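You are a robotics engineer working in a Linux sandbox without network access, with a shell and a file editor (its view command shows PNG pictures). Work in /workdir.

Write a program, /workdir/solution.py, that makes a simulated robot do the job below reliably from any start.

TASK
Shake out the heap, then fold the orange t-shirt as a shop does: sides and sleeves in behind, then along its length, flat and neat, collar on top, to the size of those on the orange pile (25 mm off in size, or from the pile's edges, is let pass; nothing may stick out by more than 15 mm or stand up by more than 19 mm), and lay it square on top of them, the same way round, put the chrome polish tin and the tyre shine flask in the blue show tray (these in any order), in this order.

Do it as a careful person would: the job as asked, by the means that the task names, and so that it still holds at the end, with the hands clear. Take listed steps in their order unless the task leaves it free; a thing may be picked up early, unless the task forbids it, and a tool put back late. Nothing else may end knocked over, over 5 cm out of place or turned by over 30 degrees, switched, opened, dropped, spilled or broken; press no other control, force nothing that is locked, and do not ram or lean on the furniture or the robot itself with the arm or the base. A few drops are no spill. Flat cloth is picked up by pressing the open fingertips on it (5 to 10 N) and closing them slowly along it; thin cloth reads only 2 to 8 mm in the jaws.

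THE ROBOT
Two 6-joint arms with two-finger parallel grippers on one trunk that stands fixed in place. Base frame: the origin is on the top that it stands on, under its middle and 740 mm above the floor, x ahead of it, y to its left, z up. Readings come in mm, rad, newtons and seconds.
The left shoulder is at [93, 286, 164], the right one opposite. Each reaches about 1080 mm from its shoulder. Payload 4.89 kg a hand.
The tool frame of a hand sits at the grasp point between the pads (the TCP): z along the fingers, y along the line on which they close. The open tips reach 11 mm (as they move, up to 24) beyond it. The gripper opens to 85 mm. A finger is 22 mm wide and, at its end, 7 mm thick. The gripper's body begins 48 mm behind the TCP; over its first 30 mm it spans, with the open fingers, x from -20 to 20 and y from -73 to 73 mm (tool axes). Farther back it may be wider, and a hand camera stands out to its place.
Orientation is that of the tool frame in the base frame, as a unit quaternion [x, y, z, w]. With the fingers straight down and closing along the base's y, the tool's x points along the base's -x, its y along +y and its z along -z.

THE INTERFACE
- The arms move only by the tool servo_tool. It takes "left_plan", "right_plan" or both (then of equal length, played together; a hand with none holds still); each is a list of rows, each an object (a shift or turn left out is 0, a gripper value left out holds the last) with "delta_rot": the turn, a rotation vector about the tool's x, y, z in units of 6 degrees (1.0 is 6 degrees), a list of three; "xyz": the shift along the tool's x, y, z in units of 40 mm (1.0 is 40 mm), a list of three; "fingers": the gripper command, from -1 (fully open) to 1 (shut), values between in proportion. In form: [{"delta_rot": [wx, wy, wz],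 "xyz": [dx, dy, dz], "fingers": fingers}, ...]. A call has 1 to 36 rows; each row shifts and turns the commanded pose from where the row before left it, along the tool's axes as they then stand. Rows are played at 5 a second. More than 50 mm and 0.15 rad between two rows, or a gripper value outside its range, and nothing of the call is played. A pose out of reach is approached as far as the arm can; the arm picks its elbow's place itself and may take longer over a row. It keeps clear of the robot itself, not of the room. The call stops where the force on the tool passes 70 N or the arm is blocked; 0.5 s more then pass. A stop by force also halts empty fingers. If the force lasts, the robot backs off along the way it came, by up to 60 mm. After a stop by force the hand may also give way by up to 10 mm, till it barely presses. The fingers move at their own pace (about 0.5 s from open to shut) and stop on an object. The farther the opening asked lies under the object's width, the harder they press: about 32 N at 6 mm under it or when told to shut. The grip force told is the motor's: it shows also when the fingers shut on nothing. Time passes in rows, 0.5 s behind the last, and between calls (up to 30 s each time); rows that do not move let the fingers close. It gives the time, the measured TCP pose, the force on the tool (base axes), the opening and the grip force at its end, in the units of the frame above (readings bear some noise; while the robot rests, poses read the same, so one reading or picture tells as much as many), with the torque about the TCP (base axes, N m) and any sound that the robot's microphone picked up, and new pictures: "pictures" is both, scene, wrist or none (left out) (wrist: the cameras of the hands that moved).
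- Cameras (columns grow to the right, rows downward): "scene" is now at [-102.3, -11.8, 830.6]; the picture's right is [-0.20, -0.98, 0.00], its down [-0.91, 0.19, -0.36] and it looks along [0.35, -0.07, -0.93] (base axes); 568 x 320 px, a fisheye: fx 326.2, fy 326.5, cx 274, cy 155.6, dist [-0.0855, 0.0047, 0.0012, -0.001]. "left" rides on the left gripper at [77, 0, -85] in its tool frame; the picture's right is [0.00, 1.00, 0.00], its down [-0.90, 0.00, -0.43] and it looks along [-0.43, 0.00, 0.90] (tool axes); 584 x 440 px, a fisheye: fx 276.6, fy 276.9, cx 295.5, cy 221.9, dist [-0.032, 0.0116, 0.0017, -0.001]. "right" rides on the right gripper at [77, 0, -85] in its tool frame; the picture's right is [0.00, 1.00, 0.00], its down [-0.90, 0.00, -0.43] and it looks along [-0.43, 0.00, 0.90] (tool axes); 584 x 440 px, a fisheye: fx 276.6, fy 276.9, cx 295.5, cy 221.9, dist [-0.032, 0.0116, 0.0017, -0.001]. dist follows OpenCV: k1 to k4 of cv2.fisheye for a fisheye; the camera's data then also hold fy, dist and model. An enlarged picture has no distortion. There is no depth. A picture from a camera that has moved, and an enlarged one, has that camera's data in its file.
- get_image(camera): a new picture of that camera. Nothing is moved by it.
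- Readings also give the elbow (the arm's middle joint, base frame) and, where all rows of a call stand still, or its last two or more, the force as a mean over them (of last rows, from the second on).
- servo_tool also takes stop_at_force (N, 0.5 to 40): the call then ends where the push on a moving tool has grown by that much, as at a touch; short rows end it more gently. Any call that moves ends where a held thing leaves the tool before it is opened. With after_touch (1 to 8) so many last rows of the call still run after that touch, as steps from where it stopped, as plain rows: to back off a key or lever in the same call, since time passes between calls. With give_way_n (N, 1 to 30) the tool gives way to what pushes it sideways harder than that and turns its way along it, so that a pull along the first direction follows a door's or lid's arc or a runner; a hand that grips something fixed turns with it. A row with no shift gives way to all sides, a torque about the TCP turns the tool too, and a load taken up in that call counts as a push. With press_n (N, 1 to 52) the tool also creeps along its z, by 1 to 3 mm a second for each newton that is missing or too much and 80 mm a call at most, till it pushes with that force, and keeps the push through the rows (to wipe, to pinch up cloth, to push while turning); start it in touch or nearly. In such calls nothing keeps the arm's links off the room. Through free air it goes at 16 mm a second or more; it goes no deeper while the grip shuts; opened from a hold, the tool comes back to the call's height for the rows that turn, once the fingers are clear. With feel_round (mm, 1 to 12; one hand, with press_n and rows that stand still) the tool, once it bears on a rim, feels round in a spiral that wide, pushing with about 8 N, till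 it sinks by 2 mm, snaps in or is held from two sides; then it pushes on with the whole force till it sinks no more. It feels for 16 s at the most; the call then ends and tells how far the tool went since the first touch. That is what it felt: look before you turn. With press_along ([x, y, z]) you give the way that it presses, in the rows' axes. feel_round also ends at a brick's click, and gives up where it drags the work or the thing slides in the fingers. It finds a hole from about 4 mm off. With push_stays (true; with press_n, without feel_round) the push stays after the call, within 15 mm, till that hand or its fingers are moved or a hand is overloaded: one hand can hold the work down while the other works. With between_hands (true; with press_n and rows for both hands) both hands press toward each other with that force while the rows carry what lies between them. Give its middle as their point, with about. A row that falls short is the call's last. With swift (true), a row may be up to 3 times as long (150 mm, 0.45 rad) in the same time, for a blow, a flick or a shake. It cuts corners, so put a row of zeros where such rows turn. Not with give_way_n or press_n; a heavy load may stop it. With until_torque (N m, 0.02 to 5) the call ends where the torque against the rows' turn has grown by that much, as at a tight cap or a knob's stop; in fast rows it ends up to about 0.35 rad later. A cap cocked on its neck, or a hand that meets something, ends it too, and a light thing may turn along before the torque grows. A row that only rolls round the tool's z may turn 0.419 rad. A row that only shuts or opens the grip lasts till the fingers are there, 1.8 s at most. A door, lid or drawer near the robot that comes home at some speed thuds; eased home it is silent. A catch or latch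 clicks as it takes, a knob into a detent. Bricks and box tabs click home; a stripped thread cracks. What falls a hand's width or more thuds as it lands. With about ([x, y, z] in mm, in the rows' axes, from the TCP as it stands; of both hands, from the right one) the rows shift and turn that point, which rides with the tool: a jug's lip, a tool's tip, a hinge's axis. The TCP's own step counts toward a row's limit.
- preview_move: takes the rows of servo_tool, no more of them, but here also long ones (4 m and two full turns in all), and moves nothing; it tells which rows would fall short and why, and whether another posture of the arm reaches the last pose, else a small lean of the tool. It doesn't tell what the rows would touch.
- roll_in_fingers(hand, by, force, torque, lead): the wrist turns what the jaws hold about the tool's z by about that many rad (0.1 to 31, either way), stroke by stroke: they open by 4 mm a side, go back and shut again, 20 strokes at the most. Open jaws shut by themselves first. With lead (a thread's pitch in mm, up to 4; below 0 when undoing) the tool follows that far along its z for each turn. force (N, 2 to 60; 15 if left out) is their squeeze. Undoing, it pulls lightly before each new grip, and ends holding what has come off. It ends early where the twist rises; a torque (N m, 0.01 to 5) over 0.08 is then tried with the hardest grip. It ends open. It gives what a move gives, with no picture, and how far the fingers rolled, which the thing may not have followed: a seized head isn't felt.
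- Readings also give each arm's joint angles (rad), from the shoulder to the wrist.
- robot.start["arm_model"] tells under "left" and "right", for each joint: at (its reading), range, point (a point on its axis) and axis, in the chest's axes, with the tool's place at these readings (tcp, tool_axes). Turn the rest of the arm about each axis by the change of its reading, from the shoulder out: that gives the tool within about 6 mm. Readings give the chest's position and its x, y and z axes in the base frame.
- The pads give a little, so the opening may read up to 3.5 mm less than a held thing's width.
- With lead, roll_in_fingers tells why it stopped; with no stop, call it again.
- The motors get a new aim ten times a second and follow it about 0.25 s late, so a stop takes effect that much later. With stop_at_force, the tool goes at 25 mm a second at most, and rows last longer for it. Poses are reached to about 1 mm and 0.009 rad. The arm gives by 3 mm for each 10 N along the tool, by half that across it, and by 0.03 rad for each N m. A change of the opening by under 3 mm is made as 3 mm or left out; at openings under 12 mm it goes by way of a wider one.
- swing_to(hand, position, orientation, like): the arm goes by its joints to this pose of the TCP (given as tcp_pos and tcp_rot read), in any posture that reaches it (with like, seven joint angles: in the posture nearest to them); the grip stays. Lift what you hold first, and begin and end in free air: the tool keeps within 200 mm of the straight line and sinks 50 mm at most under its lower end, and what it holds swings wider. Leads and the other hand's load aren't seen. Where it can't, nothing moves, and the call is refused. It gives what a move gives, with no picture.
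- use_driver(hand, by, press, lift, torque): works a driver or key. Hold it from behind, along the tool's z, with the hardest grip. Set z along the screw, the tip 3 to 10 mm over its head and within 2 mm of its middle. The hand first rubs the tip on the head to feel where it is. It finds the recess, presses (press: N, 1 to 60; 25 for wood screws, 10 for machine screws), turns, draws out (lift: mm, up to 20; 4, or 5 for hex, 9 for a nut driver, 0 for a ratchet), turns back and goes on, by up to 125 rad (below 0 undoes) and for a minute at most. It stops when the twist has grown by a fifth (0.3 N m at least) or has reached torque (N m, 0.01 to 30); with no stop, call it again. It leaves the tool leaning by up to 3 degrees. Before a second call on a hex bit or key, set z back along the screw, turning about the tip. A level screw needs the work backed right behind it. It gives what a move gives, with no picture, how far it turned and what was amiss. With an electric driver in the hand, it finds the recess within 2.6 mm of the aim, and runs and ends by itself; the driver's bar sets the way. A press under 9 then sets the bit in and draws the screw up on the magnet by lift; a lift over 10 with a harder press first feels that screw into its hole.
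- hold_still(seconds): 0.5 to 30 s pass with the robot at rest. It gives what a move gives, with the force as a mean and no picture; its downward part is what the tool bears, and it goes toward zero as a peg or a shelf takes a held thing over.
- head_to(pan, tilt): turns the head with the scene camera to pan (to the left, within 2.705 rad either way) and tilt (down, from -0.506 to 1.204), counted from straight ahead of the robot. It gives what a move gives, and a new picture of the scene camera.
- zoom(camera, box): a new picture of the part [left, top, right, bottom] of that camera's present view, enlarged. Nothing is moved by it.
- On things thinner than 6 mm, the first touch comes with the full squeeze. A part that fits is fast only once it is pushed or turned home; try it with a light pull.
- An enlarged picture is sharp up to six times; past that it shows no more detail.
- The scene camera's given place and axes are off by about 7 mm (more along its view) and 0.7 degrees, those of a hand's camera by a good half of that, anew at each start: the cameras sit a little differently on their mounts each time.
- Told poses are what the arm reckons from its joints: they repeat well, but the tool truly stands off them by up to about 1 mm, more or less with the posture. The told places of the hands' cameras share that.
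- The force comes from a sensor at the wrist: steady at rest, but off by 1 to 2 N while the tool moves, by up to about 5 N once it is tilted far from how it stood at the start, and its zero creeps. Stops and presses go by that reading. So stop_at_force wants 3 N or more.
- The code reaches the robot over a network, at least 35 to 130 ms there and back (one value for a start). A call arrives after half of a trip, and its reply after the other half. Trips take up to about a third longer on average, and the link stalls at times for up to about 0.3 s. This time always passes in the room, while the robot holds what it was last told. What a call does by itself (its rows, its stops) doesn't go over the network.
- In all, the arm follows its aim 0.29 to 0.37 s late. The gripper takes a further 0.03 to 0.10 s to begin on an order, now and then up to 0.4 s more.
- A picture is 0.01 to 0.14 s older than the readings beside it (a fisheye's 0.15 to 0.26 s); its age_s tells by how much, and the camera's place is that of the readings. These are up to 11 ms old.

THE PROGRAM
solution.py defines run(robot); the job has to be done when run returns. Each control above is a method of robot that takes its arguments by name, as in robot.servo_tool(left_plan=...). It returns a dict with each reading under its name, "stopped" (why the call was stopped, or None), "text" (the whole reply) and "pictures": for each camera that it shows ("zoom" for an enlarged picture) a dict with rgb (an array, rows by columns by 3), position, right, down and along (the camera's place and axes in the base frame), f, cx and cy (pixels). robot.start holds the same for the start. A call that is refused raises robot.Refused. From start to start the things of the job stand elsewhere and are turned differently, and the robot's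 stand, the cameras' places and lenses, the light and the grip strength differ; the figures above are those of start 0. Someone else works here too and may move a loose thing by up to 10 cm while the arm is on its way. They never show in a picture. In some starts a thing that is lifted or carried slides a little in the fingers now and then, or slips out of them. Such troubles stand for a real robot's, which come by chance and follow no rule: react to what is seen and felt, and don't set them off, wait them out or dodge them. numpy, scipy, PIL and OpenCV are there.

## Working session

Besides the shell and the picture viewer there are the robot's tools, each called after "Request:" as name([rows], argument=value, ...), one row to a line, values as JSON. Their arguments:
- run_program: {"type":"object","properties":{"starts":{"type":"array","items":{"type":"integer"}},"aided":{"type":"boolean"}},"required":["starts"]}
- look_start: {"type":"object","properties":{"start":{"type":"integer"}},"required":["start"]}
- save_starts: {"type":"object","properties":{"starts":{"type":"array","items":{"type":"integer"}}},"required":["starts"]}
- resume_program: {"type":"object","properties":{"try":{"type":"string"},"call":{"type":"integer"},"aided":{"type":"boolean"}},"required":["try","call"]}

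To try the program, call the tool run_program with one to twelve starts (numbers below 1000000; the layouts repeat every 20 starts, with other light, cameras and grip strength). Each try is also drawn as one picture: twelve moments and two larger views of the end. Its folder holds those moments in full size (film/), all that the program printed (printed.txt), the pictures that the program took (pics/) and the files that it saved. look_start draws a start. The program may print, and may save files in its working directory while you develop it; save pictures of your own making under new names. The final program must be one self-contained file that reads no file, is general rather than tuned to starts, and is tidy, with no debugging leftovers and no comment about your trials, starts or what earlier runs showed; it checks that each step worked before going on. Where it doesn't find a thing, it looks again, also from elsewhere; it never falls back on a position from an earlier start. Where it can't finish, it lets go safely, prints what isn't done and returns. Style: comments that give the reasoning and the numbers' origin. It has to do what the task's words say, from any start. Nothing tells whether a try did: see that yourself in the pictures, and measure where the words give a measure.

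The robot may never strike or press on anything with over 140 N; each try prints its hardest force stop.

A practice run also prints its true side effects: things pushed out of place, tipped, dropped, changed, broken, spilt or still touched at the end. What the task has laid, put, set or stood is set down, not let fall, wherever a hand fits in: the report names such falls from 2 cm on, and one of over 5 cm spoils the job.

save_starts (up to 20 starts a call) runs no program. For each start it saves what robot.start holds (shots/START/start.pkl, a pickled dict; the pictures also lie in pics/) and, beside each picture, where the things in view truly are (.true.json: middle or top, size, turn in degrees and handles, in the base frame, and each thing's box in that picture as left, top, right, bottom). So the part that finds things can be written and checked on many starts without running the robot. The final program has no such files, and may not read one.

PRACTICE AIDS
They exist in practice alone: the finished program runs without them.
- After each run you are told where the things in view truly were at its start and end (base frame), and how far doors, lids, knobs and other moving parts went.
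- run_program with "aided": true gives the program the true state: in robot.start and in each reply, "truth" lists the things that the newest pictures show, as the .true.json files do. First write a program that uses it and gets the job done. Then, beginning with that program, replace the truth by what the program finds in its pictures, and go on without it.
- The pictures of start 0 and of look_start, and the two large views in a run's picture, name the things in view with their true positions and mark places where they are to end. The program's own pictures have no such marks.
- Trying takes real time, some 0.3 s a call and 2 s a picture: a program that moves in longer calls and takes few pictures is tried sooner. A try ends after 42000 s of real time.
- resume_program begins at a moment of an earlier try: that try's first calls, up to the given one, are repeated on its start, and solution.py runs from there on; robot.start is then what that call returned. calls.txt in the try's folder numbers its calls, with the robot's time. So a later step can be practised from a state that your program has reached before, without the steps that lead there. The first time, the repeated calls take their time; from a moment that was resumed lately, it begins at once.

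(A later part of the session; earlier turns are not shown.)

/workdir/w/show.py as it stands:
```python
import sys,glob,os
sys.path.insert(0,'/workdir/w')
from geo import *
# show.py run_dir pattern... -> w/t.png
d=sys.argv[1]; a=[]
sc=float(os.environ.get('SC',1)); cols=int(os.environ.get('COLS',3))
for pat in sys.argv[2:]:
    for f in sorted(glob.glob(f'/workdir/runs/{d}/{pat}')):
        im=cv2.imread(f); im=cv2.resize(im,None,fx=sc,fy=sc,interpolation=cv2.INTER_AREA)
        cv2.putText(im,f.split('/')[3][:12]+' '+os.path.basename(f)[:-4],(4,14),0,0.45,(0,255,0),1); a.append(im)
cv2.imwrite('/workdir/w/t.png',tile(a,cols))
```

Request:
run_program(starts=[1,17,7,0,6,16], aided=true)

```text
start 1: the program ran to its end; ended at 166 s after 89 calls; force stops 0; side effects: none; picture: runs/010_start1/film.png
truly, at the start (base frame, mm): orange t-shirt middle [590.0, 262.0, 44.0], its own corners (two of the hem, then the upper outer ends) [[518.0, 323.0, 4.0], [611.0, 268.0, 2.0], [444.0, 230.0, 12.0], [583.0, 353.0, 1.0]], the middle of its top edge [645.0, 162.0, 5.0], 12% lying open; chrome polish tin middle [396.0, -99.0, 28.0], turned -179.0 degrees; meet tray top [226.0, 59.0, 4.0], turned 45.0 degrees; tyre shine flask middle [397.0, -189.0, 62.0], turned -179.0 degrees; polish board middle [396.0, -144.0, 5.0], turned -179.0 degrees; folded orange t-shirt middle [649.0, 654.0, 29.0], turned 59.0 degrees
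truly, at the end (base frame, mm): orange t-shirt middle [655.0, 493.0, 36.0], its own corners (two of the hem, then the upper outer ends) [[567.0, 194.0, 8.0], [622.0, 400.0, 3.0], [646.0, 767.0, 28.0], [476.0, 508.0, 23.0]], the middle of its top edge [564.0, 632.0, 41.0], 38% lying open; chrome polish tin middle [396.0, -99.0, 28.0], turned -179.0 degrees; meet tray top [226.0, 59.0, 4.0], turned 45.0 degrees; tyre shine flask middle [397.0, -189.0, 62.0], turned -179.0 degrees; polish board middle [396.0, -144.0, 5.0], turned -179.0 degrees
['shake_out', 'lay_flat', 'fold_sides', 'fold_length', 'stack', "the pile can't be made out", 'TIME']

start 17: the program ran to its end; ended at 134 s after 62 calls; force stops 0; side effects: meet tee is still touched; picture: runs/010_start17/film.png
truly, at the start (base frame, mm): orange t-shirt middle [519.0, 191.0, 44.0], its own corners (two of the hem, then the upper outer ends) [[447.0, 252.0, 4.0], [540.0, 197.0, 2.0], [374.0, 159.0, 12.0], [513.0, 282.0, 1.0]], the middle of its top edge [574.0, 92.0, 5.0], 12% lying open; chrome polish tin middle [410.0, -127.0, 28.0], turned 136.0 degrees; meet tray top [188.0, -66.0, 4.0], turned 77.0 degrees; tyre shine flask middle [348.0, -193.0, 62.0], turned 136.0 degrees; polish board middle [379.0, -160.0, 5.0], turned 136.0 degrees
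truly, at the end (base frame, mm): orange t-shirt middle [457.0, 199.0, 10.0], its own corners (two of the hem, then the upper outer ends) [[461.0, 454.0, 2.0], [832.0, 214.0, 4.0], [512.0, -124.0, 24.0], [115.0, 346.0, 7.0]], the middle of its top edge [264.0, 23.0, 6.0], 75% lying open; chrome polish tin middle [410.0, -127.0, 28.0], turned 136.0 degrees; meet tray top [188.0, -66.0, 4.0], turned 77.0 degrees; tyre shine flask middle [348.0, -193.0, 62.0], turned 136.0 degrees; polish board middle [379.0, -160.0, 5.0], turned 136.0 degrees
['shake_out', 'lay_flat', 'shake_out', 'lay_flat', 'TIME']

start 7: the program ran to its end; ended at 255 s after 141 calls; force stops 0; side effects: none; picture: runs/010_start7/film.png
truly, at the start (base frame, mm): orange t-shirt middle [590.0, 262.0, 44.0], its own corners (two of the hem, then the upper outer ends) [[518.0, 323.0, 4.0], [611.0, 268.0, 2.0], [444.0, 230.0, 12.0], [583.0, 353.0, 1.0]], the middle of its top edge [645.0, 162.0, 5.0], 12% lying open; chrome polish tin middle [394.0, -140.0, 28.0], turned -66.0 degrees; meet tray top [228.0, 49.0, 4.0], turned 27.0 degrees; tyre shine flask middle [476.0, -103.0, 62.0], turned -66.0 degrees; polish board middle [435.0, -121.0, 5.0], turned -66.0 degrees; folded orange t-shirt middle [686.0, 653.0, 29.0], turned 49.0 degrees
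truly, at the end (base frame, mm): orange t-shirt middle [704.0, 638.0, 53.0], its own corners (two of the hem, then the upper outer ends) [[500.0, 629.0, 46.0], [692.0, 809.0, 41.0], [675.0, 754.0, 45.0], [595.0, 669.0, 43.0]], the middle of its top edge [579.0, 724.0, 41.0], 30% lying open; chrome polish tin middle [247.0, 17.0, 22.0], turned -66.0 degrees; meet tray top [228.0, 49.0, 4.0], turned 27.0 degrees; tyre shine flask middle [213.0, 84.0, 56.0], turned -153.0 degrees; polish board middle [435.0, -121.0, 5.0], turned -66.0 degrees
['shake_out', 'lay_flat', 'fold_sides', 'fold_length', 'stack']

start 0: the program ran to its end; ended at 158 s after 79 calls; force stops 0; side effects: none; picture: runs/010_start0/film.png
truly, at the start (base frame, mm): orange t-shirt middle [519.0, 262.0, 44.0], its own corners (two of the hem, then the upper outer ends) [[447.0, 323.0, 4.0], [540.0, 268.0, 2.0], [374.0, 230.0, 12.0], [513.0, 353.0, 1.0]], the middle of its top edge [574.0, 162.0, 5.0], 12% lying open; chrome polish tin middle [289.0, -126.0, 28.0], turned -173.0 degrees; meet tray top [196.0, 72.0, 4.0], turned 42.0 degrees; tyre shine flask middle [300.0, -215.0, 62.0], turned -173.0 degrees; folded orange t-shirt middle [586.0, 616.0, 29.0], turned 45.0 degrees; folded orange t-shirt middle [594.0, 616.0, 10.0], turned 42.0 degrees; polish board middle [295.0, -170.0, 5.0], turned -173.0 degrees
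truly, at the end (base frame, mm): orange t-shirt middle [532.0, 124.0, 16.0], its own corners (two of the hem, then the upper outer ends) [[389.0, 118.0, 2.0], [553.0, 272.0, 2.0], [505.0, 229.0, 2.0], [397.0, 170.0, 1.0]], the middle of its top edge [393.0, 237.0, 2.0], 33% lying open; chrome polish tin middle [289.0, -126.0, 28.0], turned -173.0 degrees; meet tray top [196.0, 72.0, 4.0], turned 42.0 degrees; tyre shine flask middle [300.0, -215.0, 62.0], turned -173.0 degrees; polish board middle [295.0, -170.0, 5.0], turned -173.0 degrees
['shake_out', 'lay_flat', 'fold_sides', 'a move was stopped: stopped in row 3 (left hand): ', 'lay_flat', 'fold_sides', 'fold_length', 'TIME']

start 6: the program ran to its end; ended at 202 s after 121 calls; force stops 0; side effects: meet pile was pushed out of place; picture: runs/010_start6/film.png
truly, at the start (base frame, mm): orange t-shirt middle [570.0, 218.0, 44.0], its own corners (two of the hem, then the upper outer ends) [[642.0, 158.0, 4.0], [549.0, 213.0, 2.0], [715.0, 250.0, 12.0], [576.0, 128.0, 1.0]], the middle of its top edge [515.0, 318.0, 5.0], 12% lying open; chrome polish tin middle [407.0, -196.0, 28.0], turned 41.0 degrees; meet tray top [224.0, 68.0, 4.0], turned 18.0 degrees; tyre shine flask middle [348.0, -128.0, 62.0], turned 41.0 degrees; polish board middle [378.0, -162.0, 5.0], turned 41.0 degrees
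truly, at the end (base frame, mm): orange t-shirt middle [660.0, 592.0, 51.0], its own corners (two of the hem, then the upper outer ends) [[492.0, 559.0, 41.0], [640.0, 780.0, 26.0], [622.0, 754.0, 45.0], [509.0, 566.0, 64.0]], the middle of its top edge [524.0, 650.0, 41.0], 32% lying open; chrome polish tin middle [407.0, -196.0, 28.0], turned 41.0 degrees; meet tray top [224.0, 68.0, 4.0], turned 18.0 degrees; tyre shine flask middle [213.0, 104.0, 56.0], turned 18.0 degrees; polish board middle [378.0, -162.0, 5.0], turned 41.0 degrees
['shake_out', 'lay_flat', 'fold_sides', 'fold_length', 'stack']

start 16: the program ran to its end; ended at 203 s after 130 calls; force stops 0; side effects: none; picture: runs/010_start16/film.png
truly, at the start (base frame, mm): orange t-shirt middle [535.0, 183.0, 44.0], its own corners (two of the hem, then the upper outer ends) [[606.0, 123.0, 4.0], [514.0, 178.0, 2.0], [680.0, 215.0, 12.0], [541.0, 92.0, 1.0]], the middle of its top edge [479.0, 283.0, 5.0], 12% lying open; chrome polish tin middle [286.0, -194.0, 28.0], turned -49.0 degrees; meet tray top [207.0, 24.0, 4.0], turned 82.0 degrees; tyre shine flask middle [354.0, -134.0, 62.0], turned -49.0 degrees; polish board middle [320.0, -164.0, 5.0], turned -49.0 degrees; folded orange t-shirt middle [619.0, 606.0, 29.0], turned 49.0 degrees
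truly, at the end (base frame, mm): orange t-shirt middle [640.0, 598.0, 51.0], its own corners (two of the hem, then the upper outer ends) [[449.0, 564.0, 30.0], [627.0, 753.0, 46.0], [615.0, 762.0, 40.0], [529.0, 621.0, 40.0]], the middle of its top edge [505.0, 684.0, 41.0], 31% lying open; chrome polish tin middle [286.0, -194.0, 28.0], turned -49.0 degrees; meet tray top [207.0, 24.0, 4.0], turned 82.0 degrees; tyre shine flask middle [171.0, 25.0, 56.0], turned -97.0 degrees; polish board middle [320.0, -164.0, 5.0], turned -49.0 degrees
['shake_out', 'lay_flat', 'fold_sides', 'fold_length', 'stack']
```

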